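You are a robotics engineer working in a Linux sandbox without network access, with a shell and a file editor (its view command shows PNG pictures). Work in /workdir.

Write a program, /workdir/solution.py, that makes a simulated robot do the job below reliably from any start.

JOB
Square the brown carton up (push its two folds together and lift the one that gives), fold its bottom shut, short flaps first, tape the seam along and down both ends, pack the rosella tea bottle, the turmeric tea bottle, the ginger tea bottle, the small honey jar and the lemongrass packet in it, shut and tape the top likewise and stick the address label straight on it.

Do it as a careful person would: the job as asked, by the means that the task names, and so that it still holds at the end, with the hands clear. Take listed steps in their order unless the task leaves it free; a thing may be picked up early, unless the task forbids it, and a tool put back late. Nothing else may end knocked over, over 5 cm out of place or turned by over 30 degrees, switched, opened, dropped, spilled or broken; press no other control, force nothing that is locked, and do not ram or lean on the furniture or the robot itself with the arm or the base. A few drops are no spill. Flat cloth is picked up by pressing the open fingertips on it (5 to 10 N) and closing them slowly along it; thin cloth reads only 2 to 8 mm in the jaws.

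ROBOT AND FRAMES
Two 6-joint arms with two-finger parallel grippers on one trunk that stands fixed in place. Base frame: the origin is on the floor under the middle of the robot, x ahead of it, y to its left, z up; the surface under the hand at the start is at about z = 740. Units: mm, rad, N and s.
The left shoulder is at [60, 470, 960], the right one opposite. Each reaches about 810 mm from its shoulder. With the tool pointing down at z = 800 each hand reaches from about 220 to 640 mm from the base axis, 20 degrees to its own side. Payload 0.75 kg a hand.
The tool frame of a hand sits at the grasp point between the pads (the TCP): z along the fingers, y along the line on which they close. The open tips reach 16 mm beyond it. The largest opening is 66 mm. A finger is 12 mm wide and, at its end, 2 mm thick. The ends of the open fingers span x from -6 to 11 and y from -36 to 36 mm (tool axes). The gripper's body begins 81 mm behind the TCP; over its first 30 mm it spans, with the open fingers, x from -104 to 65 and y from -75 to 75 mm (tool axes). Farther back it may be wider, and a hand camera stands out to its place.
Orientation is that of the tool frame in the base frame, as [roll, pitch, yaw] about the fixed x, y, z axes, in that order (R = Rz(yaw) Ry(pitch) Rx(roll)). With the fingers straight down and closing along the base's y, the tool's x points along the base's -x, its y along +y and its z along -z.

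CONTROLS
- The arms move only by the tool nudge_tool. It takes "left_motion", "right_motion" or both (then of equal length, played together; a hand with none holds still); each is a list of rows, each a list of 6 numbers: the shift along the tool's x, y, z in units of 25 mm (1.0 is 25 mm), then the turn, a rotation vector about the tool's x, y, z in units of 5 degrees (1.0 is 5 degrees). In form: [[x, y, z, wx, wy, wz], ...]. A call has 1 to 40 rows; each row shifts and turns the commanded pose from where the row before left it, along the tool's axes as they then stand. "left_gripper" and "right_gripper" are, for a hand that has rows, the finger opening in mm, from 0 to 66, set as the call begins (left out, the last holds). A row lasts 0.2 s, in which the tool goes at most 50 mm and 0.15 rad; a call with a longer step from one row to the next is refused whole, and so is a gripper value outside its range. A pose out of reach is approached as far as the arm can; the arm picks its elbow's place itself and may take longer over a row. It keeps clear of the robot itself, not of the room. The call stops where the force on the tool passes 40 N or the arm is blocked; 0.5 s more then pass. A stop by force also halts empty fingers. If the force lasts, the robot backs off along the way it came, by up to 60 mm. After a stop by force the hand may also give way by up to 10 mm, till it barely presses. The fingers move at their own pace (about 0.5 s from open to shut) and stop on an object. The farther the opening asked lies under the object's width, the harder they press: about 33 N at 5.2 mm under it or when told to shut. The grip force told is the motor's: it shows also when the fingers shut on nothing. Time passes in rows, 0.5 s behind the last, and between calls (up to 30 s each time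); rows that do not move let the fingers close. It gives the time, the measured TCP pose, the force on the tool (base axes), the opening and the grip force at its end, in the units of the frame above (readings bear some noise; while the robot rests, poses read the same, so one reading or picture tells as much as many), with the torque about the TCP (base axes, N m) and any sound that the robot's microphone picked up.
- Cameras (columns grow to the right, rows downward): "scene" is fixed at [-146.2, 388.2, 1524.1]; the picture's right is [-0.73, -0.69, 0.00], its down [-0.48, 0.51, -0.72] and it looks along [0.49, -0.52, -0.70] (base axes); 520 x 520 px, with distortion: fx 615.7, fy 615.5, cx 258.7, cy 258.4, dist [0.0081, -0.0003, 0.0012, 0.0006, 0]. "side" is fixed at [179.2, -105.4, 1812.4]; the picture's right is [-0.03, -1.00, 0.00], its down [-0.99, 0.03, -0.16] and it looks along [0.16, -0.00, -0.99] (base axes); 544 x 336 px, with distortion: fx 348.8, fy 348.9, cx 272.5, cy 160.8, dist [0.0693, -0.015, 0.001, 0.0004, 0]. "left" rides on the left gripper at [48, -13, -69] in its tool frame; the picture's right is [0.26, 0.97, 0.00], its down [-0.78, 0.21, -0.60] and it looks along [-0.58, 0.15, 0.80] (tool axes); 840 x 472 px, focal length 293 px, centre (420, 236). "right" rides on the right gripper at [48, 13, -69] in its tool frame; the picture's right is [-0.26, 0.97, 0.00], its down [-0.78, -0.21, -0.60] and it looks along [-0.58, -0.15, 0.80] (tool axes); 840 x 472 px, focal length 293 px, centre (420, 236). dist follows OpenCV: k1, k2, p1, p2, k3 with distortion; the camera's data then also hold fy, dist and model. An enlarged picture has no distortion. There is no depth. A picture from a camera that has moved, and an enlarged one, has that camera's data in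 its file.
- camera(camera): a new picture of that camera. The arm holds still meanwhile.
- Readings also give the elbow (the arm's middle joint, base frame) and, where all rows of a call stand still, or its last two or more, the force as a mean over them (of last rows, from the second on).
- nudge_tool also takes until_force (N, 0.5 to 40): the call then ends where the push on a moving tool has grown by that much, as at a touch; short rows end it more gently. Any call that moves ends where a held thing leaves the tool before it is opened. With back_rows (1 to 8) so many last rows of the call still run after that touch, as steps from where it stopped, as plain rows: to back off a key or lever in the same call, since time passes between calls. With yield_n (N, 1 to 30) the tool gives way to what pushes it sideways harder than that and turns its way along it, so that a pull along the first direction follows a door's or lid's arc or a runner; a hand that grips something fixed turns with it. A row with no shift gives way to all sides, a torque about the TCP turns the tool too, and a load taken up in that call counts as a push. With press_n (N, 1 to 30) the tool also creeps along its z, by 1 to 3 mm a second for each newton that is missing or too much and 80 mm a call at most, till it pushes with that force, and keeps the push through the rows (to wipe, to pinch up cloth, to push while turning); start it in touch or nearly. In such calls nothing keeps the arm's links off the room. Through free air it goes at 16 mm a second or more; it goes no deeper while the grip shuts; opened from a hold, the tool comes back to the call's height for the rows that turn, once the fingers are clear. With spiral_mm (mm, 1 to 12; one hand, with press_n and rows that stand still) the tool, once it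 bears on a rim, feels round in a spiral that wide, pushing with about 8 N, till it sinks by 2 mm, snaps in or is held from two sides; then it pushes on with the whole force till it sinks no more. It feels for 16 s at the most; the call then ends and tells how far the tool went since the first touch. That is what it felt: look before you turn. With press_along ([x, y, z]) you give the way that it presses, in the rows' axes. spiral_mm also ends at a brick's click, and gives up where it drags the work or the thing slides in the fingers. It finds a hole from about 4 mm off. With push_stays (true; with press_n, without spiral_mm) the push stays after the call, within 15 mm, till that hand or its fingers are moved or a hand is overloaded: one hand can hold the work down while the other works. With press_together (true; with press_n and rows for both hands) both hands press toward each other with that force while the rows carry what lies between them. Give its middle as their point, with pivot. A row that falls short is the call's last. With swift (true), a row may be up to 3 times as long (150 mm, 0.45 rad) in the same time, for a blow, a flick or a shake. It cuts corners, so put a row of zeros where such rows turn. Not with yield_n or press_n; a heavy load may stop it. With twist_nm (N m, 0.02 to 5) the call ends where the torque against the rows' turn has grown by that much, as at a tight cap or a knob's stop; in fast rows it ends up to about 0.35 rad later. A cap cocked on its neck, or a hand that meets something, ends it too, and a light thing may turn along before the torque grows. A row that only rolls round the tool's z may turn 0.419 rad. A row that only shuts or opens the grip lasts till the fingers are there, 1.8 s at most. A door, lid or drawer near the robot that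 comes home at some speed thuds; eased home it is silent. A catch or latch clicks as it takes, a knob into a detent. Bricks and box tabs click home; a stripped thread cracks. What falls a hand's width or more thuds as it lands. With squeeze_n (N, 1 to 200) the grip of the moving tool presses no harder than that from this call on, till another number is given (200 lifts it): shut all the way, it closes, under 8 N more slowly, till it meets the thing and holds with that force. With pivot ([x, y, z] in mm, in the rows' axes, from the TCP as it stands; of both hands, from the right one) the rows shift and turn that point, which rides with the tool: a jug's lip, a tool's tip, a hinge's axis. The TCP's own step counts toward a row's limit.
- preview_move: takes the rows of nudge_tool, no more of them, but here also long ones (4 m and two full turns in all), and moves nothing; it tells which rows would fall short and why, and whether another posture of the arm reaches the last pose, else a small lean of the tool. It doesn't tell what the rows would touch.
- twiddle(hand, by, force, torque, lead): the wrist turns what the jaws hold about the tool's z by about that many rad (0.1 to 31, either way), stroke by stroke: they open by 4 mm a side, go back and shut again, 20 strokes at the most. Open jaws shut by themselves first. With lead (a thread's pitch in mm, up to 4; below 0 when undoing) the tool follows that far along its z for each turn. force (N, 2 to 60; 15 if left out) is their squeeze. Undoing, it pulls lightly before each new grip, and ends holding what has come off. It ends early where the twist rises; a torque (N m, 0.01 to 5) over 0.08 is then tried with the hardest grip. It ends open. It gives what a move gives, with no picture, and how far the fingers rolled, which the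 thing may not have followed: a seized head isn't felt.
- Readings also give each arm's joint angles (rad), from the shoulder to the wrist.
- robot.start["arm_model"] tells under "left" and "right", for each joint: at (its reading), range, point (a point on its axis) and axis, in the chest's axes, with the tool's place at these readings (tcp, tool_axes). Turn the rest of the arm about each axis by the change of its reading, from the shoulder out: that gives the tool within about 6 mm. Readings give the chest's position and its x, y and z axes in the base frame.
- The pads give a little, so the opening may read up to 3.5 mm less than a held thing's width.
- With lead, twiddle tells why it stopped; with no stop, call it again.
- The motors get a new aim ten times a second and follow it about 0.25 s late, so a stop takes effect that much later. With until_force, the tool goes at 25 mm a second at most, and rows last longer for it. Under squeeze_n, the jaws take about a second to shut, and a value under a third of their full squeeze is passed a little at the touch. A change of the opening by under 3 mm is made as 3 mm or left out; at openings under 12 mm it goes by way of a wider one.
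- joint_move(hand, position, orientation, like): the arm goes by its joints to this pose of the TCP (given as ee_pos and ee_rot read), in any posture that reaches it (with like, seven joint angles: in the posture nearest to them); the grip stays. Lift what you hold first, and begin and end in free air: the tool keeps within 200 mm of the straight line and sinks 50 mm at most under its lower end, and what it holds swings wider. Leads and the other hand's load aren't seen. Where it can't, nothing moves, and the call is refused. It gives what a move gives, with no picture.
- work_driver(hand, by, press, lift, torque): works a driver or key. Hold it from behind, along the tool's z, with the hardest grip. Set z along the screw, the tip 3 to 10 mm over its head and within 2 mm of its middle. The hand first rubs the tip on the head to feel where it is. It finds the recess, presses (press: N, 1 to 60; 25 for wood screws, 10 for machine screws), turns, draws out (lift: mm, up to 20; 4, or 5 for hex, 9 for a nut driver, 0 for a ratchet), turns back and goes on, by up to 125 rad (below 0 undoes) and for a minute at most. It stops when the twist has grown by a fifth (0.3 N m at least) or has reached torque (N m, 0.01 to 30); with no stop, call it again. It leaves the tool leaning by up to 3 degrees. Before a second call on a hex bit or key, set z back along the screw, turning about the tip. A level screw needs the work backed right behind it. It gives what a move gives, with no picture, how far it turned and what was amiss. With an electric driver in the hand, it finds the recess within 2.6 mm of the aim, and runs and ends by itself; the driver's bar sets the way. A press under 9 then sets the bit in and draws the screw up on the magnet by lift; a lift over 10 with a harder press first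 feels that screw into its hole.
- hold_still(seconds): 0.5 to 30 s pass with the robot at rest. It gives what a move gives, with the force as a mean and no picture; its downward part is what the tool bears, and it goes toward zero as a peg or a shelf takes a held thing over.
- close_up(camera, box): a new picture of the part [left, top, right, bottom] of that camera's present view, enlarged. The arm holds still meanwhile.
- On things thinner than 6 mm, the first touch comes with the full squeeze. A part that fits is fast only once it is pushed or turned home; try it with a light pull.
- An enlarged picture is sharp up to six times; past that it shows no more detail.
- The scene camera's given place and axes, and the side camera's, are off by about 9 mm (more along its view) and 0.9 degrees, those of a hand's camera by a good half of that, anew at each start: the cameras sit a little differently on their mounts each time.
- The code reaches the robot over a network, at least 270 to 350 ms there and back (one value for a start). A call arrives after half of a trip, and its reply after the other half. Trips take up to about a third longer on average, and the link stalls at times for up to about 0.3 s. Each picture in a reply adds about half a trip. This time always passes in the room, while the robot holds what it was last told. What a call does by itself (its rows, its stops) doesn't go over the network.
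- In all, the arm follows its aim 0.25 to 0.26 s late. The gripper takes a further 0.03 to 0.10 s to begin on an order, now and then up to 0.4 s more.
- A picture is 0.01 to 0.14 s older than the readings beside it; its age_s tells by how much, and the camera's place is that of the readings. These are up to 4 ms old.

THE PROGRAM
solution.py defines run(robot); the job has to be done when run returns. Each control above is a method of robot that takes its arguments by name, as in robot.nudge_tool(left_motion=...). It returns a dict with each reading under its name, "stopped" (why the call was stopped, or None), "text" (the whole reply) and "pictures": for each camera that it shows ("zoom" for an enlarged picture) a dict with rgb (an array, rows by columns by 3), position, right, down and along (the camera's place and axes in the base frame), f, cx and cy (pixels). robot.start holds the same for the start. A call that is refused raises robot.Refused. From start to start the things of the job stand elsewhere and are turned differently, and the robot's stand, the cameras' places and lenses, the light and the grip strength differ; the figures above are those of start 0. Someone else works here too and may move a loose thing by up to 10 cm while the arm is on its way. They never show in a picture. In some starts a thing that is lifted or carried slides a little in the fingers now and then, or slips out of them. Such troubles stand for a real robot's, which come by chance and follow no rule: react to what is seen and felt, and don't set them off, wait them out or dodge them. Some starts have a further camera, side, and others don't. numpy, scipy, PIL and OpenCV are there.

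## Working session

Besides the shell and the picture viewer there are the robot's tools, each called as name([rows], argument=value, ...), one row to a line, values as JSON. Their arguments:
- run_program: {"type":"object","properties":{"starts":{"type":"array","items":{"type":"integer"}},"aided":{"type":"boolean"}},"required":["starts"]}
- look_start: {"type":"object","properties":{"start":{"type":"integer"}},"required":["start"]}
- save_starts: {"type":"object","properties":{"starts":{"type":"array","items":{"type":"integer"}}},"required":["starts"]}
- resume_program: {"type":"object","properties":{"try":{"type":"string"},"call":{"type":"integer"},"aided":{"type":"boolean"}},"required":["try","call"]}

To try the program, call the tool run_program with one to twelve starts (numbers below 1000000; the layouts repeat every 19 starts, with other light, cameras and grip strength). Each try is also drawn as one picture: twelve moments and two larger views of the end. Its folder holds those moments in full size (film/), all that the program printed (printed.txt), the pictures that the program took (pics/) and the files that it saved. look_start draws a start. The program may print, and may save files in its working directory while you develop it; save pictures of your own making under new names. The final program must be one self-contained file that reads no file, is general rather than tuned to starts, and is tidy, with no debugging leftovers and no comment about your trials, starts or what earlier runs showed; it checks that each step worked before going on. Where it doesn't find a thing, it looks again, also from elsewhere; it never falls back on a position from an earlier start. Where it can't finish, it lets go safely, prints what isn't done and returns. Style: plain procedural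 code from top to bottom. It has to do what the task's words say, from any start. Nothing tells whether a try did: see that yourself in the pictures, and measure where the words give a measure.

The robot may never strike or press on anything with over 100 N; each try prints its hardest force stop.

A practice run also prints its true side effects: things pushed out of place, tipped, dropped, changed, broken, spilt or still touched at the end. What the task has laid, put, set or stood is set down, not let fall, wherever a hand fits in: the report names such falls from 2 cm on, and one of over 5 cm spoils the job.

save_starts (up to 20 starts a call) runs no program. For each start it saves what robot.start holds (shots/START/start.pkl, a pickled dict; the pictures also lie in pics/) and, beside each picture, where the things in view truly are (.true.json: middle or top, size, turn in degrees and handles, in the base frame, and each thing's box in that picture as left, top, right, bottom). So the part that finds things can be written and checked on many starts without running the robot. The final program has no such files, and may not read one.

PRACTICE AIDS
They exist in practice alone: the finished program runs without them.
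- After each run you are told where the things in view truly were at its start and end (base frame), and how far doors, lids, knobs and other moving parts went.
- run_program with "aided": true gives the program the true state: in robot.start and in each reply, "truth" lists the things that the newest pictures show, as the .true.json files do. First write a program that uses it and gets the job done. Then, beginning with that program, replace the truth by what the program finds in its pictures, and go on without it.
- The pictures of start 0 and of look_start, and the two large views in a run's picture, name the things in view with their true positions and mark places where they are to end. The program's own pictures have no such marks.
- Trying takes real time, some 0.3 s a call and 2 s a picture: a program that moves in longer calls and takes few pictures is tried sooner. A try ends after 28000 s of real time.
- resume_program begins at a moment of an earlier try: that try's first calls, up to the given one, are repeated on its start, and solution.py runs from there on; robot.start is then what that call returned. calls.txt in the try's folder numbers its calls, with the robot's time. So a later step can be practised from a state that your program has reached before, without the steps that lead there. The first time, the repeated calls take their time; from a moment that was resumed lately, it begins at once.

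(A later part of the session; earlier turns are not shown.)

View /tmp/a.png

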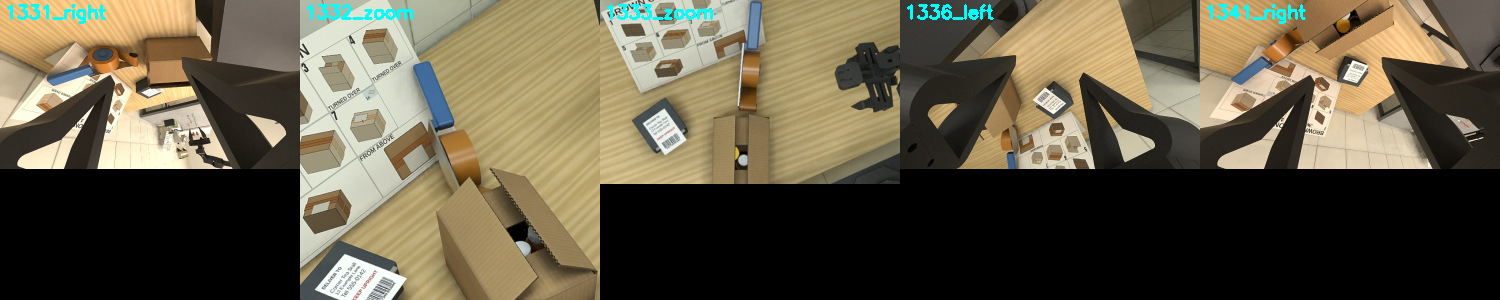

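```bash
cd /workdir/dev; ls; wc -l lib.py cam.py cal.py see.py room.py find.py s1.py s2.py s3.py s4.py s5.py s6.py; cat final.py; cat dev.sh; cat build.sh
```

```text
bak103
bak109
bak80
bak81
bak82
bak83
bak86
bak93
build.sh
cal.py
cal0.py
cal10.pkl
cal14.pkl
cal19.pkl
cal5.pkl
cals.py
cam.py
chk.py
common.py
dbg.py
dev.sh
drift.py
dry.py
dry2.py
dryx.py
e0.py
e1.py
e10.py
e11.py
e12.py
e13.py
e14.py
e15.py
e16.py
e17.py
e18.py
e19.py
e2.py
e20.py
e21.py
e22.py
e23.py
e24.py
e25.py
e26.py
e27.py
e28.py
e29.py
e3.py
e30.py
e31.py
e32.py
e33.py
e34.py
e35.py
e36.py
e37.py
e38.py
e39.py
e4.py
e40.py
e41.py
e42.py
e43.py
e44.py
e46.py
e47.py
e5.py
e6.py
e60.py
e61.py
e62.py
e63.py
e64.py
e65.py
e7.py
e8.py
e9.py
ed.py
final.py
find.py
fit.py
fit2.py
fit3.py
fit4.py
fit5.py
fit6.py
fl.py
gun.py
ids.py
kp.py
lay.py
lb.py
lf.py
lg
lib.py
lib_old.py
lj
log
mc.py
mcg.py
mcs
mkcal.py
mkid.py
mkres.py
mont.py
off.py
ov.py
pc.py
pk.py
plat.py
rc.py
rec.py
res.py
res113.py
res115.py
res131.py
room.py
rv.py
s1.py
s2.py
s3.py
s4.py
s5.py
s6.py
see.py
slides.py
smoke.py
sq.py
st.py
t1.py
t10.py
t11.py
t12.py
t13.py
t14.py
t15.py
t16.py
t17.py
t18.py
t19.py
t2.py
t20.py
t21.py
t22.py
t23.py
t24.py
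t25.py
t26.py
t27.py
t28.py
t3.py
t30.py
t31.py
t4.py
t5.py
t6.py
t7.py
t8.py
t9.py
tail.py
tf.py
tg.py
tl.py
tn.py
top.py
tour.pkl
tour.py
up.py
ver.py
vis0.py
   327 lib.py
    59 cam.py
    66 cal.py
   183 see.py
   146 room.py
   258 find.py
   364 s1.py
   343 s2.py
   203 s3.py
   384 s4.py
   188 s5.py
   163 s6.py
  2684 total
#!/usr/bin/env python3
"""final.py [out]: the tidy single file"""
import re,sys,ast,builtins
HEAD='''"""Set up a carton, pack it, tape it shut and label it.

The hands' cameras first correct the arms' readings. Each step then finds its things in the pictures, plans its moves
in a model of the room, and checks by sight, touch or sound that it worked; STEPS, at the end, lists them in order.
Lengths are in mm and forces in N; a pose or frame is a 4 x 4 matrix in the base frame.
"""
'''
PARTS=[('lib',None),('cam','Cameras'),('cal','Correcting the readings'),('see','Colours and outlines'),('room','The room, and ways through it'),('find','Finding the things'),
 ('s1','Surveying the table, and handling the goods'),('s2','Squaring the carton up'),('s3','Folding the flaps'),('s4','Taping'),('s5','Turning over and packing'),('s6','The label, and the job as a whole')]
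out=HEAD
for f,title in PARTS:
    t=''.join(l for l in open(f'/workdir/dev/{f}.py') if not l.rstrip().endswith('#D')).strip('\n')+'\n'
    out+=(f'\n\n# ---- {title} ----\n\n' + ('\n' if t.startswith('def ') else '') if title else '')+t
tree=ast.parse(out)
top=set()
for n in tree.body:
    if isinstance(n,(ast.FunctionDef,ast.ClassDef)):
        assert n.name not in top,n.name; top.add(n.name)
    elif isinstance(n,(ast.Import,ast.ImportFrom)): top|={a.asname or a.name for a in n.names}
    else: top|={m.id for m in ast.walk(n) if isinstance(m,ast.Name) and isinstance(m.ctx,ast.Store)}
loads={m.id for m in ast.walk(tree) if isinstance(m,ast.Name) and isinstance(m.ctx,ast.Load)}
print('unused:',sorted(top-loads-{'run'}))
for n in tree.body:
    if isinstance(n,ast.FunctionDef):
        st={m.id for m in ast.walk(n) if isinstance(m,ast.Name) and not isinstance(m.ctx,ast.Load)}|{m.arg for m in ast.walk(n) if isinstance(m,ast.arg)}|{m.name for m in ast.walk(n) if isinstance(m,(ast.FunctionDef,ast.ExceptHandler)) and m.name}
        ld={m.id for m in ast.walk(n) if isinstance(m,ast.Name) and isinstance(m.ctx,ast.Load)}
        und=ld-st-top-set(dir(builtins)); un=st-ld-{'_',n.name}
        if und or un: print(n.name,'undefined',und,'unused',un)
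open(sys.argv[1] if len(sys.argv)>1 else '/workdir/solution.py','w').write(out)
print(len(out.splitlines()),'lines, longest',max(map(len,out.splitlines())))
#!/bin/sh
# dev build for offline harnesses only (leaves ../solution.py alone)
cd /workdir/dev; cat lib.py cam.py cal.py see.py room.py find.py s[0-9].py dbg.py tail.py > /tmp/devsol.py; python3 -m py_compile /tmp/devsol.py
#!/bin/sh
# usage: build.sh [res.py] exp.py  -> solution.py (dev build)
cd /workdir/dev; cat lib.py cam.py cal.py see.py room.py find.py s[0-9].py dbg.py "$@" tail.py > ../solution.py; python3 -m py_compile ../solution.py
```

```bash
cd /workdir/dev; cat s4.py
```

```text
NOSE, ROLLER, HANDLE = np.array([153.5, -17, -29]), np.array([141.5, -50.5, 0]), np.array([-58, -17, -6])
HUB, SWIVEL = (36, 8.5, 0), 40
GUN_STAND = pose([375, -490, TABLE + 29], Rz(rad(12)))


def on_gun(K, rise=0, turn=math.pi):
    """The hand's pose on the gun that lay in frame K and is raised about its nose; at first it swivels in the jaws."""
    return K @ pose(NOSE + Ry(rad(rise)) @ (G["handle"] - NOSE), Ry(rad(max(0, rise - SWIVEL))) @ down(turn))


def over_seam(B, y, z, pitch, x=0):
    """The hand's pose that brings the gun's roller to a point of the rim's frame."""
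    return B @ pose([x, y, z], Rx(-rad(pitch)) @ np.column_stack([-Z, -Y, -X])) @ pose(-ROLLER) @ G["in gun"]


def bear_gun(D):
    """Note the hand's pose in the frame of the gun that it carries."""
    G["in gun"], G["handle"] = D, np.array([D[0, 3], *HANDLE[1:]])
    G["point"]["right"], G["load"]["right"] = at(inv(D), ROLLER), (4.5, at(inv(D), [20, 0, 0]))


def holds_gun():
    return 17 < gap("right") < 30


def slide_path(K, goal, turn):
    return [on_gun(blend(K, goal, t), 2, turn) for t in np.linspace(0, 1, 9)]


def hoist_path():
    """From the reared gun to the gun that hangs beside the carton, the long way round, which unwinds the wrist."""
    B = G["carton"]["B"]
    first, last = raised(on_gun(GUN_STAND, 64), 30), over_seam(B, -175, 0, 0, -260)
    turn = math.pi + heading_of(B) - heading_of(GUN_STAND)
    return [pose(blend(first, last, t)[:3, 3], Rz(turn * t) @ on_gun(GUN_STAND, 64 + 26 * t)[:3, :3]) for t in np.linspace(0, 1, 9)]


def look_for_gun():
    rest("right")
    G["gun"] = sought(find_gun, "tape gun", [picture("right")] + views_of(G["gun"][:3, 3], 280, ()))


def clamp_gun(T):
    mv("right", T, step=6)
    rel("right", [0, 0, 0], grip=0, rest=5, squeeze_n=200)
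    st("gun gripped", ["right"])  #D
    if not 17 < gap("right") < 38:
        raise Trouble("the tape gun is not in the jaws")
    G["gun taken"] = True


def grip_gun(turn):
    """Close on the lying gun's handle after a last look at it."""
    K = G["gun"]
    go("right", raised(on_gun(K, 0, turn), 75), 60)
    offset = settle("right", raised(on_gun(K, 0, turn), 45), (1, 1, 0), 1.5)
    view, points = picture("right"), grid(*(K[:2, 3:] + [-220, 220]), TABLE + 36, 2)
    score, seen = places(chart([view], "blue", points), points, [((-88, -17), (64, 10), 0)], [heading_of(K)])[0]
    note("handle", round(score, 2), at(inv(K), seen[:3, 3])[:2]); keep("hover", [view])  #D
    if score < 0.3 or (np.abs(at(inv(K), seen[:3, 3])[:2]) > [22, 9]).any():
        raise Trouble("the tape gun is not where it was")
    clamp_gun(shifted(on_gun(K, 0, turn), offset))


def leave_gun():
    G["load"]["right"], G["point"]["right"], G["handle"] = None, np.zeros(3), HANDLE
    set_grip("right", 60)
    withdraw("right")


def gauge_gun():
    """Measure how the gun hangs in the jaws."""
    K = tool("right") @ inv(G["in gun"])
    views = views_of(K[:3, 3], 200, ["right"])
    keep("gauge", views)  #D

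    def hanging(x):
        return K @ pose(G["handle"] + [x[1], 0, x[2]], Ry(rad(x[0])) @ Rz(rad(x[3]))) @ pose(-G["handle"])

    for spans in ((10, 10, 6, 4), (20, 25, 8, 6)):
        x, score = fit(views, lambda x: [at(hanging(x), part) for part in GUN], spans, dark=True)
        note("gauge", x, round(score, 2)); audit_gun(hanging(x))  #D
        if holds_gun() and score > 0.37:
            return bear_gun(inv(hanging(x)) @ tool("right"))
    raise Trouble("the tape gun does not hang right in the jaws")


def slide_to_stand():
    """Slide the lying gun to where the arm can swing it, and keep hold of it."""
    if room_for("right", slide_path(G["gun"], GUN_STAND, math.pi), 22, []) < 0:
        grip_gun(0)
        mv("right", slide_path(G["gun"], GUN_STAND, 0) + [on_gun(GUN_STAND, 0, 0)], step=8, turn=0.05)
        leave_gun()
        G["gun"] = GUN_STAND
    grip_gun(math.pi)
    mv("right", slide_path(G["gun"], GUN_STAND, math.pi), step=8, turn=0.05)
    G["gun"] = GUN_STAND


def slide_home():
    """Slide the gun from its stand to where it lay, turned as nearly like that as the arm can."""
    home = G["gun home"]
    for share in np.linspace(0, 1, 11):
        end = pose(home[:3, 3], blend(home, GUN_STAND, share)[:3, :3])
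        if room_for("right", slide_path(GUN_STAND, end, math.pi), 22, []) > 0:
            G["gun"] = end
            return mv("right", slide_path(GUN_STAND, end, math.pi) + [on_gun(end)], step=8, turn=0.05)


def take_gun():
    """Rear the gun up on its stand and lift it."""
    G["handle"], G["gun taken"], home = HANDLE, False, G.setdefault("gun home", G["gun"])
    if np.linalg.norm((home - G["gun"])[:3, 3]) > 35:
        G["gun home"] = G["gun"]
    slide_to_stand()
    mv("right", [on_gun(GUN_STAND, rise) for rise in (10, 20, 30, 40, 50, 62)], step=12)
    if not holds_gun():
        raise Trouble("the tape gun slipped from the jaws")
    bear_gun(pose(HANDLE, Ry(-rad(SWIVEL)) @ down(math.pi)))
    del G["room"]["gun"]
    mv("right", hoist_path(), step=18)


def put_gun_back():
    """Stand the gun on its nose, lay it down and slide it to where it lay."""
    mv("right", hoist_path()[::-1], step=18)
    mv("right", on_gun(GUN_STAND, 62), step=5)
    G["load"]["right"], G["point"]["right"] = None, np.zeros(3)
    mv("right", [on_gun(GUN_STAND, rise) for rise in (50, 40, 30, 20, 10, 2)], step=10)
    slide_home()


def by_butt(K, turn, leans, drag):
    """The hand's poses that rear a lying gun by the end of its handle, its nose dragging, till it hangs."""
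    nose = pose([*at(K, NOSE)[:2], TABLE + 22], Rz(heading_of(K)))
    stages = np.linspace([0, 0, leans[0]], [72, drag, leans[1]], 9)
    return [nose @ pose(Ry(rad(rise)) @ X * -263 - X * back, Ry(rad(lean)) @ down(turn)) for rise, back, lean in stages]


def drag_gun():
    """Press the fingertips on a fallen gun's roll and drag it into the open, by the way that leaves it the most room."""
    K, solids = G["gun"], obstacles("gun", "table")
    balls = carried(K, np.array([(*HUB, 54), (141, -45, 0, 18), (-80, -17, 0, 14), (-140, -17, 0, 14)]))
    top, way = balls[0, :3] + Z * (27 if abs(K[2, 2]) > 0.5 else 54), ((GUN_STAND - K)[:3, 3] + [25, -30, 0]) * [1, 1, 0]
    shifts = max((np.vstack([np.linspace(0, via, 4), np.linspace(via, way, 4)[1:]]) for via in (way / 2, way * X, way * Y)),
                 key=lambda shifts: min(10, distance(np.vstack([balls + [*d, 0] for d in shifts[1:]]), solids)))
    paths = [[tip_at(top + d, down(bearing("right", top) + rad(turn), rad(lean))) for d in shifts]
             for lean in (0, 20, 35, 50) for turn in (0, 45, -45, 90, -90)]
    rooms = [min(15, room_for("right", [raised(path[0], 50)] + path, 36, solids)) for path in paths]
    note("drag gun", way.round(), int(np.argmax(rooms)), round(max(rooms)))  #D
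    if max(rooms) < 0:
        raise Trouble("the tape gun lies where the hand cannot get at it")
    G["gun"] = shifted(K, way)
    press_and_slide(paths[np.argmax(rooms)], 36)


def seize_gun(plans):
    """Of plans (cost, room, path) for a fallen gun, take the best and close the hand at the start of its path, which is returned."""
    def room(plan):
        return min(plan[1], room_for("right", plan[2], 60, obstacles("gun", "table")), 2 * room_for("right", plan[2][:1], 60, G["room"]["gun"][:-1]))

    best = max(plans, key=lambda plan: min(room(plan), 25) - plan[0])
    note("plan", round(best[0], 1), round(room(best)))  #D
    if room(best) < 0:
        raise Trouble("the tape gun lies where the hand cannot take it")
    T = best[2][0]
    go("right", T @ pose(-70 * Z), 60)
    clamp_gun(shifted(T, settle("right", T @ pose(-45 * Z), (1, 1, 0), 1.5)))
    return best[2]


def right_gun():
    """Hang a fallen gun from the end of its handle and lay it on its stand, right side up."""
    K, plans, load = G["gun"], [], np.array([[0, 0, 160, 32], [0, 0, 240, 15.0]])
    for turn, lean, drag, rounds in itertools.product((0, math.pi), (0, -20, 20, -35, 35), (25, 110, 190), (0, -1, 1)):
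        first, last = heading_of(K) + turn, turn + math.pi * (K[2, 2] < 0)
        rising, sinking = by_butt(K, turn, (lean, 0), drag), by_butt(GUN_STAND, last, (8, -40), -25)[::-1]
        swivel = wrapped(heading_of(GUN_STAND) + last - first) + 2 * math.pi * rounds
        across = [pose(blend(rising[-1], sinking[0], t)[:3, 3] + 45 * Z, down(first + swivel * t)) for t in np.linspace(0, 1, 12)]
        path = rising + across + [raised(sinking[0], 45), *sinking[:-1], raised(sinking[-1], 10)]
        plans.append((abs(lean) / 5 + abs(swivel) + drag / 100, room_for("right", across, 22, obstacles("gun", "table"), load), path))
    path = seize_gun(plans)
    G["load"]["right"] = (4.5, np.zeros(3))
    mv("right", path[:-9], step=12)
    spy_gun("across")  #D
    G["load"]["right"], G["gun"] = None, GUN_STAND
    mv("right", path[-9:], step=10)
    spy_gun("laid")  #D


def tip_gun_over():
    """Take a gun that stands on edge by its handle and tip it onto its plate."""
    K, plans = G["gun"], []
    (x, y, z), side = at(K, [-80, -17, 0]), -np.sign(K[2, 1])
    edge = pose([x, y, TABLE], Rz(heading_of(K)))
    room = distance(carried(edge, np.array([[116, -75 * side, 29, 54]])), obstacles("gun", "table"))
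    for turn, lean in itertools.product((0, math.pi), (0, -20, 20, -35, 35)):
        hand = pose([0, 20 * side, z + 6 - TABLE], Ry(rad(lean)) @ down(turn))
        plans.append((abs(lean) / 5, room, [edge @ pose([0, -20 * side, tilt / 10], Rx(rad(tilt * side))) @ hand for tilt in (0, 14, 28, 42)]))
    mv("right", seize_gun(plans), step=6, turn=0.06)
    spy_gun("tipped")  #D


def tidy_gun():
    """See that the gun lies where it was taken from; bring it back if it has fallen elsewhere, dragging it where no grip moves it."""
    before = np.zeros(3)
    for _ in range(12):
        leave_gun()
        look_for_gun()
        K, home = G["gun"], G["gun home"]
        if not G["gun taken"] or (np.linalg.norm((K - home)[:3, 3]) < 35 and turn_between(K, home) < rad(28)):
            return
        unmoved = math.dist(at(K, HUB), before) < 15
        before = np.zeros(3) if unmoved else at(K, HUB)
        try:
            room = room_for("right", slide_path(K, GUN_STAND, math.pi), 60, G["room"]["carton"])
            if unmoved:
                drag_gun()
            elif room > 0 and turn_between(K, GUN_STAND) < rad(45):
                slide_to_stand()
                slide_home()
            elif abs(K[2, 2]) > 0.5:
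                right_gun()
            else:
                tip_gun_over()
        except Trouble as why:
            report(why)
    raise Trouble("the tape gun cannot be put back")


def astride(z):
    """The left hand, open, with a fingertip on each long flap."""
    T = G["carton"]["B"] @ tip_at([0, 30, z], down(rad(-102), rad(50)))
    return leant(T, T[:3, 1])


def beside_seam(z):
    return leant(G["carton"]["B"] @ tip_at([52, -10, z], down(rad(-160), rad(42))))


def hold_shut(hand_at, opening, heights):
    """Press the left hand's fingertips down on the long flaps."""
    for z, push in heights:
        mv("left", hand_at(z), push=[0, 0, -push], grip=opening, step=10 if z > 25 else 5, rest=2 * (z < 5))
    st("hold", ["left"]); cs()  #D
    if not -9 < (tool("left") - hand_at(0))[2, 3] < 14:
        raise Trouble("the flaps are not held shut")


def roller():
    """Where the gun's roller is, along the seam and over the rim."""
    return at(inv(G["carton"]["B"]) @ tool("right"), G["point"]["right"])[1:]


def roll(stations, push=(0, 0), step=5, **options):
    """Roll the gun through stations (y, z, pitch) while the left hand holds the carton against it; returns what was heard."""
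    B = G["carton"]["B"]
    pushes = {"right": B[:3, :3] @ [0, *push], "left": B[:3, :3] @ [0, max(0, -0.6 * push[0]), -15]}
    move(G["aim"]["left"], [over_seam(B, *s) for s in stations], step, push=pushes, **options)
    heard = str(G["now"].get("heard"))
    audit_roller(stations[-1], push, heard)  #D
    if not holds_gun() or np.abs(roller() - stations[-1][:2]).max() > max(27, 3.4 * abs(push[0])):
        raise Trouble("the tape gun does not follow the carton")
    return heard


def tape_end(side, heights, pitch):
    """Roll the gun along an end wall through these heights; press harder where no tape is heard to unwind, and start afresh where it sticks."""
    def set_on(z):
        roll([(135 * side, z, pitch), (124 * side, z, pitch)], step=4)

    set_on(heights[0])
    push = 8
    for z in heights:
        while "rip" not in roll([(124 * side, z, pitch)], (-push * side, 0), rest=2) and push < 11:
            push += 1.5
            if abs(roller()[1] - z) > 19:
                set_on(z)


def tape_top(stations):
    """Roll along the seam; downward the arm is stiff, so the aim follows the height at which the roller is found."""
    for y in stations:
        if roller()[1] < -2:
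            raise Trouble("the tape gun is not on the flaps")
        roll([(y, roller()[1], 0)], (1, -8), rest=1)


def first_pitch():
    """How far the gun's nose can be turned toward the far end before the hand nears the board or the end of its reach."""
    B, butt = G["carton"]["B"], carried(inv(G["in gun"]), np.array([[-143, -17, 0, 20.0]]))
    for pitch in (-24, -21, -18, -15):
        if room_for("right", [over_seam(B, -138, z, pitch) for z in (-51, 8)], 22, G["room"]["board"], butt) > 12:
            return pitch
    return -12


def lay_tape():
    """One strip up the far end, along the seam and down the near end, where the blade cuts it."""
    B, pitch = G["carton"]["B"], first_pitch()
    go("left", astride(80), 66)
    hold_shut(astride, 66, ((60, 0), (40, 2), (20, 8), (4, 13), (2, 16)))
    mv("right", [over_seam(B, -152, -30, -5, -110), over_seam(B, -146, -51, pitch + 5)], step=18)
    gauge_gun()
    tape_end(-1, (-51, -29, -7), pitch)
    roll([(-130, -5, pitch), (-132, 8, pitch), (-128, 22, pitch / 2), (-118, 34, 0)], step=4)
    gauge_gun()
    roll([(-105, 28, 0), (-101, 13, 0)], step=3)
    tape_top((-101, -101, -80, -48))
    rel("left", [0, 0, 0], rest=2)
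    rel("left", [0, 20, 35], step=10)
    hold_shut(beside_seam, 0, ((30, 0), (2, 0), (2, 12)))
    tape_top((-10, 30, 70, 100, 116))
    pitch = next((p for p in (60, 56, 52) if room_for("right", [over_seam(B, 143, 20, p)], 22, []) > 0), 48)
    heights = np.array([-15, -33, -53]) - 5 * bool(G["packed"])
    roll([(130, 24, 5), (138, 18, pitch)], turn=0.06)
    gauge_gun()
    roll([(140, 0, pitch)])
    tape_end(1, heights, pitch)
    for pitch in (48, 40, 33, 26):
        if "snap" in roll([(124, heights[-1], pitch)], (-6.5, 0), turn=0.03):
            return
    raise Trouble("the blade does not cut the tape")


def leave_seam():
    """Take the gun off the carton, from wherever it is, and then the left hand."""
    B, (y, z) = G["carton"]["B"], roller()
    pitch = deg(math.atan2(*-(inv(B) @ G["aim"]["right"] @ inv(G["in gun"]))[1:3, 0]))
    out = y + 30 * np.sign(y) * (z < 5)
    try:
        if np.abs(G["aim"]["right"] - hoist_path()[-1]).max() > 1:
            mv("right", over_seam(B, out, z + 8, pitch), step=6)
            mv("right", [over_seam(B, out, 40, max(0, min(pitch, 30))), over_seam(B, min(out, -60), 50, 0, -220), hoist_path()[-1]], step=18)
    finally:
        rel("left", [0, 0, 0], rest=2)
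        rel("left", [0, 30, 60], step=10)
        rest("left")


def tape_shares(views):
    """On how much of the seam and of both ends tape is seen, by its colour against the card beside it."""
    B, slope, xs = G["carton"]["B"], math.tan(rad(G["carton"]["shear"])), (-50, -12, 12, 50)
    faces = [(Z, [[(x, y, 3) for x in xs] for y in range(-100, 101, 10)])]
    faces += [(side * Y, [[(x, side * 113.5 + x * slope, z) for x in xs] for z in (-14, -22, -30, -38)]) for side in (-1, 1)]
    shares = []
    for normal, cells in faces:
        points, seen = at(B, cells), False
        for view in views:
            if unit(view["T"][:3, 3] - points.mean((0, 1))) @ B[:3, :3] @ normal > 0.2:
                c = sampled(view, cv2.blur(tint(view), (3, 3)), points)[..., 1:]
                tape, card = c[:, 1:3], c[:, [0, 3]]
                seen = seen | ((tape - card < [-0.08, -0.12]).all(-1) & (np.abs(card + [0.05, 0]) < [0.12, 0.22]).all(-1))
        shares.append(np.mean(np.atleast_2d(seen).any(1)))
    note("taped", np.round(shares, 2).tolist())  #D
    return shares


def tape_seam():
    """Tape the folded flaps, put the gun back and see that the tape lies as it should."""
    for _ in range(5):
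        try:
            take_gun()
            try:
                gauge_gun()
                lay_tape()
            except Trouble as why:
                report(why)
            leave_seam()
            if holds_gun():
                gauge_gun()
                put_gun_back()
        except Trouble as why:
            report(why)
            if holds_gun() and tool("right")[2, 3] > TABLE + 60:
                put_gun_back()
        tidy_gun()
        place_carton(flaps=[70, 70, 90, 90])
        views = look_at_carton(15, 30, out=160)
        if min(tape_shares(views)) > 0.9:
            return place_carton(flaps=[90, 90, 90, 90])
    raise Trouble("the tape does not hold")
```

```bash
cd /workdir/dev; cat find.py; cat e64.py e65.py; cat t30.py t31.py
```

```text
# Each kind: colour of its top, size, width in the jaws in each attitude, depth and force of the grip, outline.
GOODS = {
    "jar": {"colour": "gold", "half": (0, 0), "radius": 25, "height": 64, "widths": (49, 50), "depth": 6, "squeeze": 22,
            "top": drum((0, 0), 23, (53, 63)), "body": [drum((0, 0), 25, (1, 46))]},
    "packet": {"colour": "green", "half": (40, 22.5), "radius": 0, "height": 60, "widths": (45, 45, 60), "depth": 6, "squeeze": 7.5,
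               "top": block((-40, 40), (-22.5, 22.5), (0, 60)), "body": []},
    "bottle": {"colour": "white", "half": (0, 0), "radius": 20, "height": 111, "widths": (30, 39), "depth": 4, "squeeze": 22,
               "top": drum((0, 0), 15.2, (95, 110.5)), "body": [drum((0, 0), 19.5, (1, 78))]},
}
SLOTS = [block(xs, (-41.2, -36.8), (11.5,)) for xs in ((67, 139), (-139, -67))]
GUN = [drum((36, 8.5), 54, (-23, 24.5)), drum((36, 8.5), 36, (26, 26.5)), drum((141.5, -50.5), 12, (-26, 26)), block((-153, -24), (-28, -6), (-14, 14))]
GUN_PLATE = np.array([(x, y, -29.0) for x, y in ((-40, -32), (-40, 22), (66, 22), (143, -47), (137, -55))])
LABEL = block((-57, 57), (-38, 38), (0,))
PLATFORM = np.array([[50, -800, 833], [170, -800, 833], [50, 500, 833], [170, 500, 833]])
WHOLE = ((150, 800), (-780, 480))


def heading_of(T):
    return math.atan2(T[1, 0], T[0, 0])


def wrapped(angle, period=2 * math.pi):
    return (angle + period / 2) % period - period / 2


def find_table(views):
    """The table's near and left edges and the foot of the board behind it."""
    points = grid(*WHOLE, TABLE, 5)
    wood = cv2.medianBlur((chart(views, "wood", points) > 0.4).astype(np.uint8), 7) > 0
    xs, ys = points[:, 0, 0], points[0, :, 1]
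    near = np.median(xs[wood[:, (ys > -450) & (ys < 300)].argmax(0)])
    left = np.median(ys[::-1][wood[(xs > near) & (xs < 650), ::-1].argmax(1)])
    behind = ~wood[xs > 520][:, (ys > -330) & (ys < -110)]
    behind[-1] = True
    far = np.percentile(xs[xs > 520][behind.argmax(0)], 30)
    right = np.where(wood & (ys < -200), ys, ys[0])[(xs >= far) & (xs < far + 70)].max(1).min()
    G["table"] = {"near": near, "left": left, "far": far}
    note("board", far, right)  #D
    furnish(near, far, min(right - 10, -380))


def on_table(points, margin=0):
    x, y, edge = points[..., 0], points[..., 1], G["table"]
    return (x > edge["near"] + margin) & (y < edge["left"] - margin) & ((x < edge["far"] - margin) | (y > 120))


def find_flat(views):
    """The flat carton's frame: under the middle of its lowest wall, x away from the robot, y toward the left fold."""
    points = grid(*WHOLE, TABLE + 10, 2.5)
    shade = chart(views, "shade", points)
    shade[~on_table(points, 5)] = np.median(shade)
    shapes, found = [((0, -75), (140, 185), 0), ((103, -40), (36, 2), 1), ((-103, -40), (36, 2), 1)], []
    for _, rough in places(np.minimum(shade, 0.45), points, shapes[:1], np.radians(np.arange(-70, 71, 2)), 3):
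        near = np.linalg.norm(points - rough[:3, 3], axis=-1) < 30
        _, F = places(shade, points, shapes, heading_of(rough) + np.radians(np.arange(-5, 5.1)), allowed=near)[0]
        found.append(refined(views, F, SLOTS, (15, 8, 4), panels=lambda x: [PLATFORM]))
    F, edges = max(found, key=lambda f: f[1])
    note("flat", [round(f[1], 2) for f in found], show_frame(F))  #D
    if edges < 0.57:
        return None
    lay_flat(F)
    return F


def lay_flat(F):
    G["flat"], G["room"]["flat"] = F, [solid(F, (-141, 141), (-260, 110), (0, 12))]


def overturned_guns(views):
    """Frames of a gun that lies on its wrong side or stands on either edge, and how well their outlines agree with the views."""
    points = grid((150, 900), (-800, 40), TABLE + 30, 2.5)
    _, handle = places(chart(views, "blue", points), points, [((0, 0), (57, 14), 0)], np.radians(np.arange(0, 180, 2)))[0]
    found = []
    for (height, pitch, over), turn in itertools.product(((27, -3.3, 180), (49.5, -18.7, -90), (45.5, -6.7, 90)), (0, 180)):
        R = Ry(rad(pitch)) @ Rx(rad(over))
        K = nudged(handle, [0, 0, turn]) @ pose([*R[:2] @ [92, 17, 0], height], R)
        found.append(refined(views, K, [GUN[0], *GUN[2:], GUN_PLATE], (14, 14, 12), (-92, -17, 0), dark=True, panels=lambda x: carton_panels()))
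    note("overturned", [round(float(f[1]), 2) for f in found], max(found, key=lambda f: f[1])[0][:3, 3])  #D
    return found


def find_gun(views):
    """The lying gun's frame: at its middle, x from the handle to the nose, z toward the open side of the roll."""
    points = grid((150, 900), (-800, 40), TABLE + 50, 2.5)
    shapes = [((36, 8.5), (0, 0), 36), ((-88, -17), (64, 11), 0)]
    score, K = places(chart(views, "blue", points), points, shapes, np.radians(np.arange(0, 360, 2)))[0]
    K, edges = refined(views, raised(K, 29), GUN, (6, 6, 11), (36, 8.5, 0), dark=True, panels=lambda x: carton_panels())
    if score < 0.45 or edges < 0.6:
        K, edges = max([(K, edges)] + overturned_guns(views), key=lambda f: f[1])
    note("gun", round(score, 2), round(edges, 2), K[:3, 3], round(deg(heading_of(K))), (lambda t: t and (t["centre"], t["yaw"], t["tilt"]))(truth("tape gun", 4)))  #D
    if score < 0.45 and edges < 0.47:
        return None
    G["room"]["gun"] = [solid(K, (36, 36), (8.5, 8.5), (-29, 0), 40), solid(K, (-6, 78), (-34, 51), (-29, 29)), solid(K, (-18, 90), (-8, 25), (-29, 29)),
                        solid(K, (20, 52), (-46, 63), (-29, 29)), solid(K, (60, 154), (-63, -15), (-29, 29)), solid(K, (-153, 0), (-29, -5), (-29, 16))]
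    return K


def find_label(views):
    """The frame of the label on its feeder: at its middle, x from its free end into the feeder."""
    points = grid(WHOLE[0], (-250, 480), TABLE + 75, 2.5)
    white = chart(views, "white", points) * on_table(points)
    score, L = places(white, points, [((0, 0), (57, 38), 0)], np.radians(np.arange(-80, 81, 2)))[0]
    L, _ = refined(views, shifted(L, [0, 0, 75]), [LABEL], (5, 5, 3), dark=True)
    note("label", round(score, 2), round(_, 2), show_frame(L))  #D
    if score < 0.5:
        return None
    G["room"]["feeder"] = [solid(L, (-33, 85), (-60, 60), (-75, 0))]
    G["room"]["label"] = [solid(L, (-53, 0), (-35, 35), (-2, 0))]
    return L


def spots_of(views, kind, xs, ys, number, floor=TABLE):
    """The likeliest places (score, frame) of a kind of goods, by the colour of its top."""
    good = GOODS[kind]
    points = grid(xs, ys, floor + good["height"] - 5, 2)
    values = chart(views, good["colour"], points)
    if kind == "packet":
        return places(values, points, [((0, 0), good["half"], 0)], np.radians(np.arange(0, 180, 5)), number)
    return places(values, points, [((0, 0), (0, 0), good["top"][0, 0])], number=number)


def kind_of(name):
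    return GOODS[name.split()[0]]


def attitudes(kind):
    """The frames over its place on the table in which a good can rest: upright, tipped over once, and twice."""
    good = kind_of(kind)
    (a, b), h = np.add(good["half"], good["radius"]), good["height"] / 2
    return [np.eye(4), pose([-h, 0, a], Ry(math.pi / 2)), pose([0, h, b], Rx(math.pi / 2))][:2 + (kind == "packet")]


def attitude_of(T):
    return int(np.abs(T[2, [2, 0, 1]]).argmax())


def middle_of(name, T):
    return at(T, [0, 0, kind_of(name)["height"] / 2])


def carton_panels():
    return panels_of(**G["carton"]) if "carton" in G else []


def pinned(views, kind, T, span=4, whole=False):
    """A good's frame refined by its outline, or that of a standing one's top alone, and how well that agrees with the views."""
    good, whole = GOODS[kind], whole or attitude_of(T) > 0
    spans = (span + 5, span + 5, span + 3) if kind == "packet" or attitude_of(T) else (span, span)
    return refined(views, T, [good["top"]] + good["body"] * whole, spans, Z * good["height"] / 2, panels=lambda x: carton_panels() * whole)


def good_solid(name, T):
    good = kind_of(name)
    (a, b), r = good["half"], good["radius"]
    return solid(T, (-a, a), (-b, b), (0.65 * r * attitude_of(T), good["height"] - 0.65 * r), r)


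def stand_good(name, T):
    G["goods"][name], G["room"][name] = T, [good_solid(name, T)]


def in_the_open(points):
    """Which points lie over the table, and neither in the carton nor at the gun or the feeder."""
    free = on_table(points, -10)
    for frame, half, radius in [s for name in ("gun", "feeder", "inside") for s in G["room"].get(name, [])]:
        free = free & ((np.abs(at(frame, points)) - half)[..., :2].max(-1) > radius + 8)
    return free


def guesses(views, kind, number, fallen):
    """Frames in which a kind of goods may rest on the table, by its colour and by its footprint."""
    good, xs, ys = GOODS[kind], (G["table"]["near"] - 20, 720), (-400, G["table"]["left"] + 20)
    found = [T for _, T in spots_of(views, kind, xs, ys, 8) if in_the_open(T[:3, 3])][:number]
    for k, A in list(enumerate(attitudes(kind)))[kind == "bottle":1 + 2 * fallen]:
        size, rolls = at(A, np.vstack([good["top"], *good["body"]])).max(0), k > 0 and kind != "packet"
        points = grid(xs, ys, TABLE + (size[2] / 2 if rolls else size[2] - 7), 2.5)
        r, yaws = (size[0], [0]) if kind == "jar" and k == 0 else (4, np.radians(np.arange(0, 180, 6)))
        for _, T in places(filled(views, points, carton_panels()), points, [((0, 0), size[:2] - r, r)], yaws, number, in_the_open(points)):
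            found += [nudged(T, [0, 0, turn]) @ A for turn in (0, 180)[:1 + rolls]]
    return found


def judged(views, kind, T):
    """How well a good in about this frame agrees with the views in all, and by its outline; and its frame."""
    good = GOODS[kind]
    T, edges = pinned(views, kind, T, whole=True)
    cores = [at(T, part.mean(0) + share * (part - part.mean(0))) for part in [good["top"], *good["body"]] for share in (0.7, 0.4)]
    colour, full = chart(views, good["colour"], cores[0][None]).mean(), filled(views, np.vstack(cores)[None], carton_panels()).mean()
    return edges + (colour + full) / 4, edges, T


def find_goods(views):
    """The frames of the goods that are still to be packed, if all of them are seen; to see a fallen one takes many views."""
    missing, many, found = list(G["goods"]), len(views) > 5, []
    for kind in GOODS:
        number = sum(name.startswith(kind) for name in missing)
        if number:
            found += [(*judged(views, kind, T), kind) for T in guesses(views, kind, number + 1, many)]
    for score, edges, T, kind in sorted(found, key=lambda f: -f[0]):
        name = next((name for name in missing if name.startswith(kind)), None)
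        others = [s for other in G["goods"] if other not in missing for s in G["room"][other]]
        sure = score > 0.8 if many else score > 0.92 and edges > 0.53
        if name and sure and distance(carried(T, good_balls(name)), others) > -10:
            missing.remove(name)
            stand_good(name, T if attitude_of(T) else pinned(views, kind, T, 2)[0])
            note("  ", name, attitude_of(T), round(score, 2), round(edges, 2)) if edges < 0.52 or attitude_of(T) else 0  #D
    note("   missing", missing, len(views)) if missing else 0  #D
    return None if missing else G["goods"]


def panels_of(B, shear, flaps, depth):
    """The four walls and four upper flaps (+x, -x, +y, -y; degrees inward) of the carton whose rim has the frame B."""
    walls, leaves = [], []
    for ends, angle, drop in zip((((1, -1), (1, 1)), ((-1, 1), (-1, -1)), ((1, 1), (-1, 1)), ((-1, -1), (1, -1))), np.radians(flaps), (0, 0, 3.5, 3.5)):
        a, b = (np.array([78.5 * sx * math.cos(rad(shear)), 113.5 * sy + 78.5 * sx * math.sin(rad(shear)), -drop]) for sx, sy in ends)
        walls.append(at(B, [a, b, a - Z * (depth - drop), b - Z * (depth - drop)]))
        along = unit(b - a)
        inward = np.cross(Z, along)
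        lift = (inward * (1 - math.cos(angle)) + Z * math.sin(angle)) * 1.75
        a, b, leaf = a + 4 * along + lift, b - 4 * along + lift, 75 * (Z * math.cos(angle) + inward * math.sin(angle))
        leaves.append(at(B, [a, b, a + leaf, b + leaf]))
    return walls + leaves


def place_carton(**state):
    carton = G.setdefault("carton", {})
    carton.update(state)
    G["room"]["carton"] = []
    for a, b, c, _ in panels_of(**carton):
        frame = pose(a, axes(np.cross(b - a, c - a), b - a))
        G["room"]["carton"].append(solid(frame, (0, np.linalg.norm(b - a)), (0, np.linalg.norm(c - a)), (0, 0), 2))
    G["room"]["inside"] = [solid(carton["B"], (-78, 78), (-113, 113), (-carton["depth"], -60))]


def fit_carton(views, span, flap_span):
    """Refine the carton's place, shear and flaps; returns how well its edges agree with the views."""
    B, shear, flaps, depth = (G["carton"][key] for key in ("B", "shear", "flaps", "depth"))
    flaps = np.array(flaps, float)

    def body(x):
        return panels_of(nudged(B, x), shear + x[3], flaps, depth)

    x, score = fit(views, lambda x: body(x)[:8 if flap_span == 0 else 4], (span, span, span / 2.5, 4), body)
    B, shear = nudged(B, x), shear + x[3]
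    for i in range(4 if flap_span else 0):
        turns = [(0.35, 0)]
        for start in (0, -45, 45) if flap_span > 30 else (0,):
            def leaves(x):
                return panels_of(B, shear, flaps + np.eye(4)[i] * (start + x[0]), depth)

            turn, edges = fit(views, lambda x: [leaves(x)[4 + i]], (flap_span if flap_span <= 30 else 22,), leaves)
            turns.append((edges - 0.04 * (start != 0), start + turn[0]))
        flaps[i] += max(turns)[1]
    x, score = fit(views, body, (4, 4, 2, 2), body)
    place_carton(B=nudged(B, x), shear=shear + x[3], flaps=flaps)
    return score
_begin = begin
def begin(robot):
    _begin(robot); call("hold_still", seconds=0.5); forget()
    G["step"], G["until"] = 8, 9
    del G["room"]["flat"]
    for n in list(G["goods"]): G["packed"][n] = G["goods"].pop(n); del G["room"][n]
    place_carton(B=raised(G["work"], UPRIGHT), shear=2, flaps=[52, 52, 90, 90], depth=UPRIGHT)
    G["gun home"], G["gun taken"], G["gun"], G["handle"] = G["gun"], True, GUN_STAND, HANDLE
    first()
def first():
    tidy_gun(); place_carton(flaps=[70, 70, 90, 90]); look_at_carton(15, 30, out=160)
def first():
    tidy_gun(); place_carton(flaps=[70, 70, 90, 90]); look_at_carton(15, 30, out=160)
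    B = G["carton"]["B"]
    for i, where in enumerate(DROPS):
        note("-----", i, where)
        take_gun()
        a, b, c = hoist_path()[-1], over_seam(B, -152, -30, -5, -110), over_seam(B, -146, -51, -19)
        if where < 0: mv("right", hoist_path()[:where - 1:-1], step=18)
        elif where <= 1: mv("right", blend(a, b, where), step=18)
        else: mv("right", [b, blend(b, c, where - 1)], step=18)
        G["load"]["right"] = None; set_grip("right", 40); call("hold_still", seconds=1.5)
        tidy_gun()
    place_carton(flaps=[70, 70, 90, 90]); look_at_carton(15, 30, out=160)
DROPS = (1.2, 0.4, 1.8, -2, 0.9)
exec(open('/workdir/dev/kp.py').read())
L=[]
def note(*a): L.append(a)
for run,s in ((98,109),(99,109),(102,109),(112,131),(113,131))+tuple((int(a),131) for a in sys.argv[1:]):
    for k in kept(run,s,'tape gun'):
        T=k['truth']; t=next((t for t in (T.values() if isinstance(T,dict) else T or []) if 'gun' in t['name']),None)
        if t is None: continue
        if t['tilt']<3 and abs(t['yaw']-20)<25 and t['centre'][1]<-450: continue
        vs=use(k); L.clear(); K=find_gun(vs); g=L[-1]
        print(run,k['n'],len(vs),np.round(t['centre']),t['yaw'],t['tilt'],'|',g[1],g[2],'off',round(np.linalg.norm(g[3]-t['centre'])),round(deg(wrapped(rad(g[4]-t['yaw'])))),'NONE' if K is None else '', L[0][1] if len(L)>1 else '')
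exec(open('/workdir/dev/kp.py').read())
L=[]
def note(*a): L.append(a)
src=open('/workdir/dev/bak109/find.py').read(); i=src.index('def overturned_guns'); j=src.index('def find_label')
exec(src[i:j].replace('overturned_guns','old_over').replace('find_gun','old_gun'))
out=[]; lay=set()
for d in sorted(glob.glob('/workdir/runs/08[236]_*'))[int(sys.argv[1])::2]:
    run,s=map(int,os.path.basename(d).split('_start'))
    if not os.path.exists(d+'/kept.pkl') or not glob.glob(d+'/pics/*.png'): continue
    for k in kept(run,s,'tape gun'):
        vs=use(k); G.setdefault('missed',np.zeros(3)); L.clear(); K=find_gun(vs); g=L[-1]; O=old_gun(vs); o=L[-1]; lay.add(s%19)
        out.append((g[1],g[2]))
        if K is None or O is None or np.abs(K-O).max()>0.7 or turn_between(K,O)>0.012: print(run,s,k['n'],g[1:5],o[1:5])
print(len(out),sorted(lay),np.min(out,0),np.median(out,0))
```

```bash
cd /workdir/dev; sed -n 1,120p s1.py; ls /workdir; ls /workdir/runs 2>/dev/null | tail -8
```

```text
TOUR = {
    "left": [
        (0.68, -0.02, 1.79, 0, 1.37, 0.16), (1.12, 0.3, 0.87, 0.07, 2.04, 0.69), (-0.26, 0.4, 1.69, 0.63, 1.96, -0.51),
        (1.22, 0.1, 0.98, -0.69, 1.53, -2.04), (1.07, 0.07, 2.42, -1.96, 0.99, 0.02), (0.84, 0.75, 0.78, -0.29, 1.87, -1.54),
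        (0.96, 0.26, 1.87, -0.58, 0.39, -1.32), (0.68, -0.45, 2.53, 0.41, 0.43, -1.86), (-0.51, -0.35, 2.54, 1.03, 0.96, -2.21),
        (-0.51, 0.25, 2.14, 0.76, 1.8, -2.19), (-0.28, 0.46, 1.74, 1.08, 1.59, -1.65), (0.39, -0.24, 2.44, 1.7, 1.16, -0.75),
        (0.98, 0.13, 2.01, 0.9, 0.49, 0.06), (0.55, -0.77, 2.46, 1.4, 0.55, 0.25), (0.8, 0.26, 2.02, 1.68, 0.51, -0.47),
        (-0.59, -0.4, 2.54, 1.09, 1.65, 0.91), (-0.28, -0.21, 2.68, 1.83, 0.6, 1.63), (1.17, -0.15, 1.43, -0.42, 1.12, 2.44),
        (0.42, 0.66, 0.68, 1.16, 1.83, 1.59)],
    "right": [
        (0.68, -0.02, 1.79, 0, 1.37, 0.16), (1.2, 0.17, 1, -0.45, 1.93, 0.12), (1.07, 0.03, 2.05, -1.82, 0.54, -1.25),
        (1.22, 0.36, 1.58, -0.69, 1.35, -0.95), (-0.3, 0.47, 1.44, 0.62, 1.98, -1.09), (-0.54, -0.68, 2.5, 0.55, 0.89, -1.82),
        (-0.34, -0.64, 1.97, 0.75, 1.42, -2.53), (1.16, 0.24, 0.83, -0.76, 1.53, -1.84), (1.16, 0.46, 0.74, -1.01, 1.97, -1.91),
        (-0.8, -0.09, 2.57, 1, 1.52, -0.68), (-0.7, -0.08, 2.64, 1.38, 1.49, -0.31), (-0.7, -0.48, 2.26, 1.06, 1.76, 0.57),
        (0.61, 0.37, 1.85, 1.62, 0.62, 0.03), (0.68, -0.51, 2.28, 1.46, 0.35, 0.96), (-0.7, -0.2, 2.5, 0.9, 1.15, 2.37),
        (0.83, -0.58, 2.36, 0.04, 0.78, 1.68), (0.85, 0.11, 2.09, -0.89, 0.34, 2.59), (0.51, -0.62, 2.02, 0.69, 0.76, 1.08),
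        (0.09, 0.36, 0.77, 1.4, 1.92, 1.84)],
}
LOOKOUTS = [("left", pose([330, 130, 1080], down(rad(-50), rad(-10)))), ("right", pose([330, -170, 1130], down(rad(50), rad(10)))),
            ("left", pose([400, 300, 1040], down(rad(-20), rad(-15)))), ("right", pose([400, -600, 1020], down(rad(80), rad(-10))))]
LEANS = (0, 20, -20, 40, -40, 55, -55, 70)


def views_of(point, radius, hands=SHOULDER):
    return [close_view(camera, point, radius) for camera in G["fixed"]] + [picture(hand) for hand in hands]


def calibrate():
    """Show the hands' cameras the table from many postures and correct the arms' readings by them."""
    furnish(175, 560, -480)
    G["room"]["unknown"] = [solid(np.eye(4), (0, 900), (-900, 600), (TABLE, 870))]
    for hand in SHOULDER if tool("left")[1, 3] < -tool("right")[1, 3] else ("right", "left"):
        go(hand, fk(hand, TOUR[hand][0])[0], 66)
    views = []
    for stop in zip(*TOUR.values()):
        move(*[between(hand, G["aim"][hand], fk(hand, q)[0], 30)[1:] for hand, q in zip(TOUR, stop)], step=36, turn=0.12)
        views += [picture(hand) for hand in SHOULDER]
    go(*LOOKOUTS[-1])
    views.append(picture("right"))
    rest()
    for camera in ("scene", "side"):
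        try:
            views.append(picture(camera))
            G["fixed"][camera] = views[-1]
        except Trouble:
            pass
    views += views_of([650, -200, 850], 300) + views_of([400, 50, 770], 300, ()) + views_of([380, -400, 750], 300, ())
    agreeing = adjust(views)
    note("calibrated", agreeing, G["base"][2], {h: np.degrees(z).round(1) for h, z in G["zero"].items()})  #D
    if agreeing < 300:
        raise Trouble("the cameras' pictures do not agree")
    for hand in SHOULDER:
        G["aim"][hand], G["cmd"][hand] = tool(hand), shifted(G["cmd"][hand], G["base"])
    learn_wood(views)
    find_table(views)
    return views


def sought(finder, what, views):
    """What a finder makes of the views; where it finds nothing, the hands look from elsewhere too."""
    for hand, lookout in LOOKOUTS + [(None, None)]:
        found = finder(views)
        keep(what, views)  #D
        if found is not None:
            rest()
            return found
        if hand:
            rest(*[h for h in SHOULDER if h != hand])
            go(hand, lookout, 66)
            views = views + [picture(hand)]
    raise Trouble(f"the {what} cannot be seen")


def survey():
    views = calibrate()
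    G["goods"] = dict.fromkeys(["jar", "packet", "bottle 1", "bottle 2", "bottle 3"])
    G["gun"], G["label"] = sought(find_gun, "tape gun", views), sought(find_label, "label", views)
    sought(find_flat, "flat carton", views)
    look_for_goods()
    del G["room"]["unknown"]
    G["work"] = pose([max(355, G["table"]["near"] + 105), -160, TABLE], Rz(rad(68)))
    fit_frame()  #D


def look_for_goods():
    rest()
    sought(find_goods, "goods", views_of([400, 80, 790], 330))
    audit_goods()  #D


def good_balls(name):
    """Balls that cover a good, in its own frame."""
    good = kind_of(name)
    r = good["radius"] or 27
    return np.array([(x, 0, z, r) for x in (-good["half"][0] / 2, good["half"][0] / 2) for z in np.linspace(r - 4, good["height"] - r, 4)])


def width_of(name):
    return kind_of(name)["widths"][attitude_of(G["goods"][name])]


def opening_for(name):
    return min(66, width_of(name) + 18)


def grip_options(hand, name, T, leans):
    """Headings, leans and the point for a grip on a standing good's top, or on a fallen one's middle from the end that is to rise."""
    good, k = kind_of(name), attitude_of(T)
    if k == 0:
        headings = heading_of(T) + np.array([0, math.pi]) if name == "packet" else bearing(hand, T[:3, 3]) + np.radians(np.arange(-120, 121, 15))
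        return [(heading, lean) for heading in headings for lean in leans or (0, 12, 24, 36, 48)], at(T, [0, 0, good["height"] - good["depth"]])
    x, y, _ = T[:3, :3] @ attitudes(name)[k - 1][2, :3]
    options = [(math.atan2(-side * y, -side * x), side * lean) for side in (1, -1) for lean in leans or (45, 55, 35)]
    return options, np.maximum(middle_of(name, T) + 2 * Z, [-math.inf, -math.inf, TABLE + 27])


def approach(hand, name, P, solids, askew):
    """The room that the open hand has on its way into pose P, and whence it comes: from above, or else along its fingers."""
__pycache__
dev
pics
runs
shots
solution.py
start0
109_start133
109_start134
109_start135
110_start131
111_start131
112_start131
113_start131
114_start131
```

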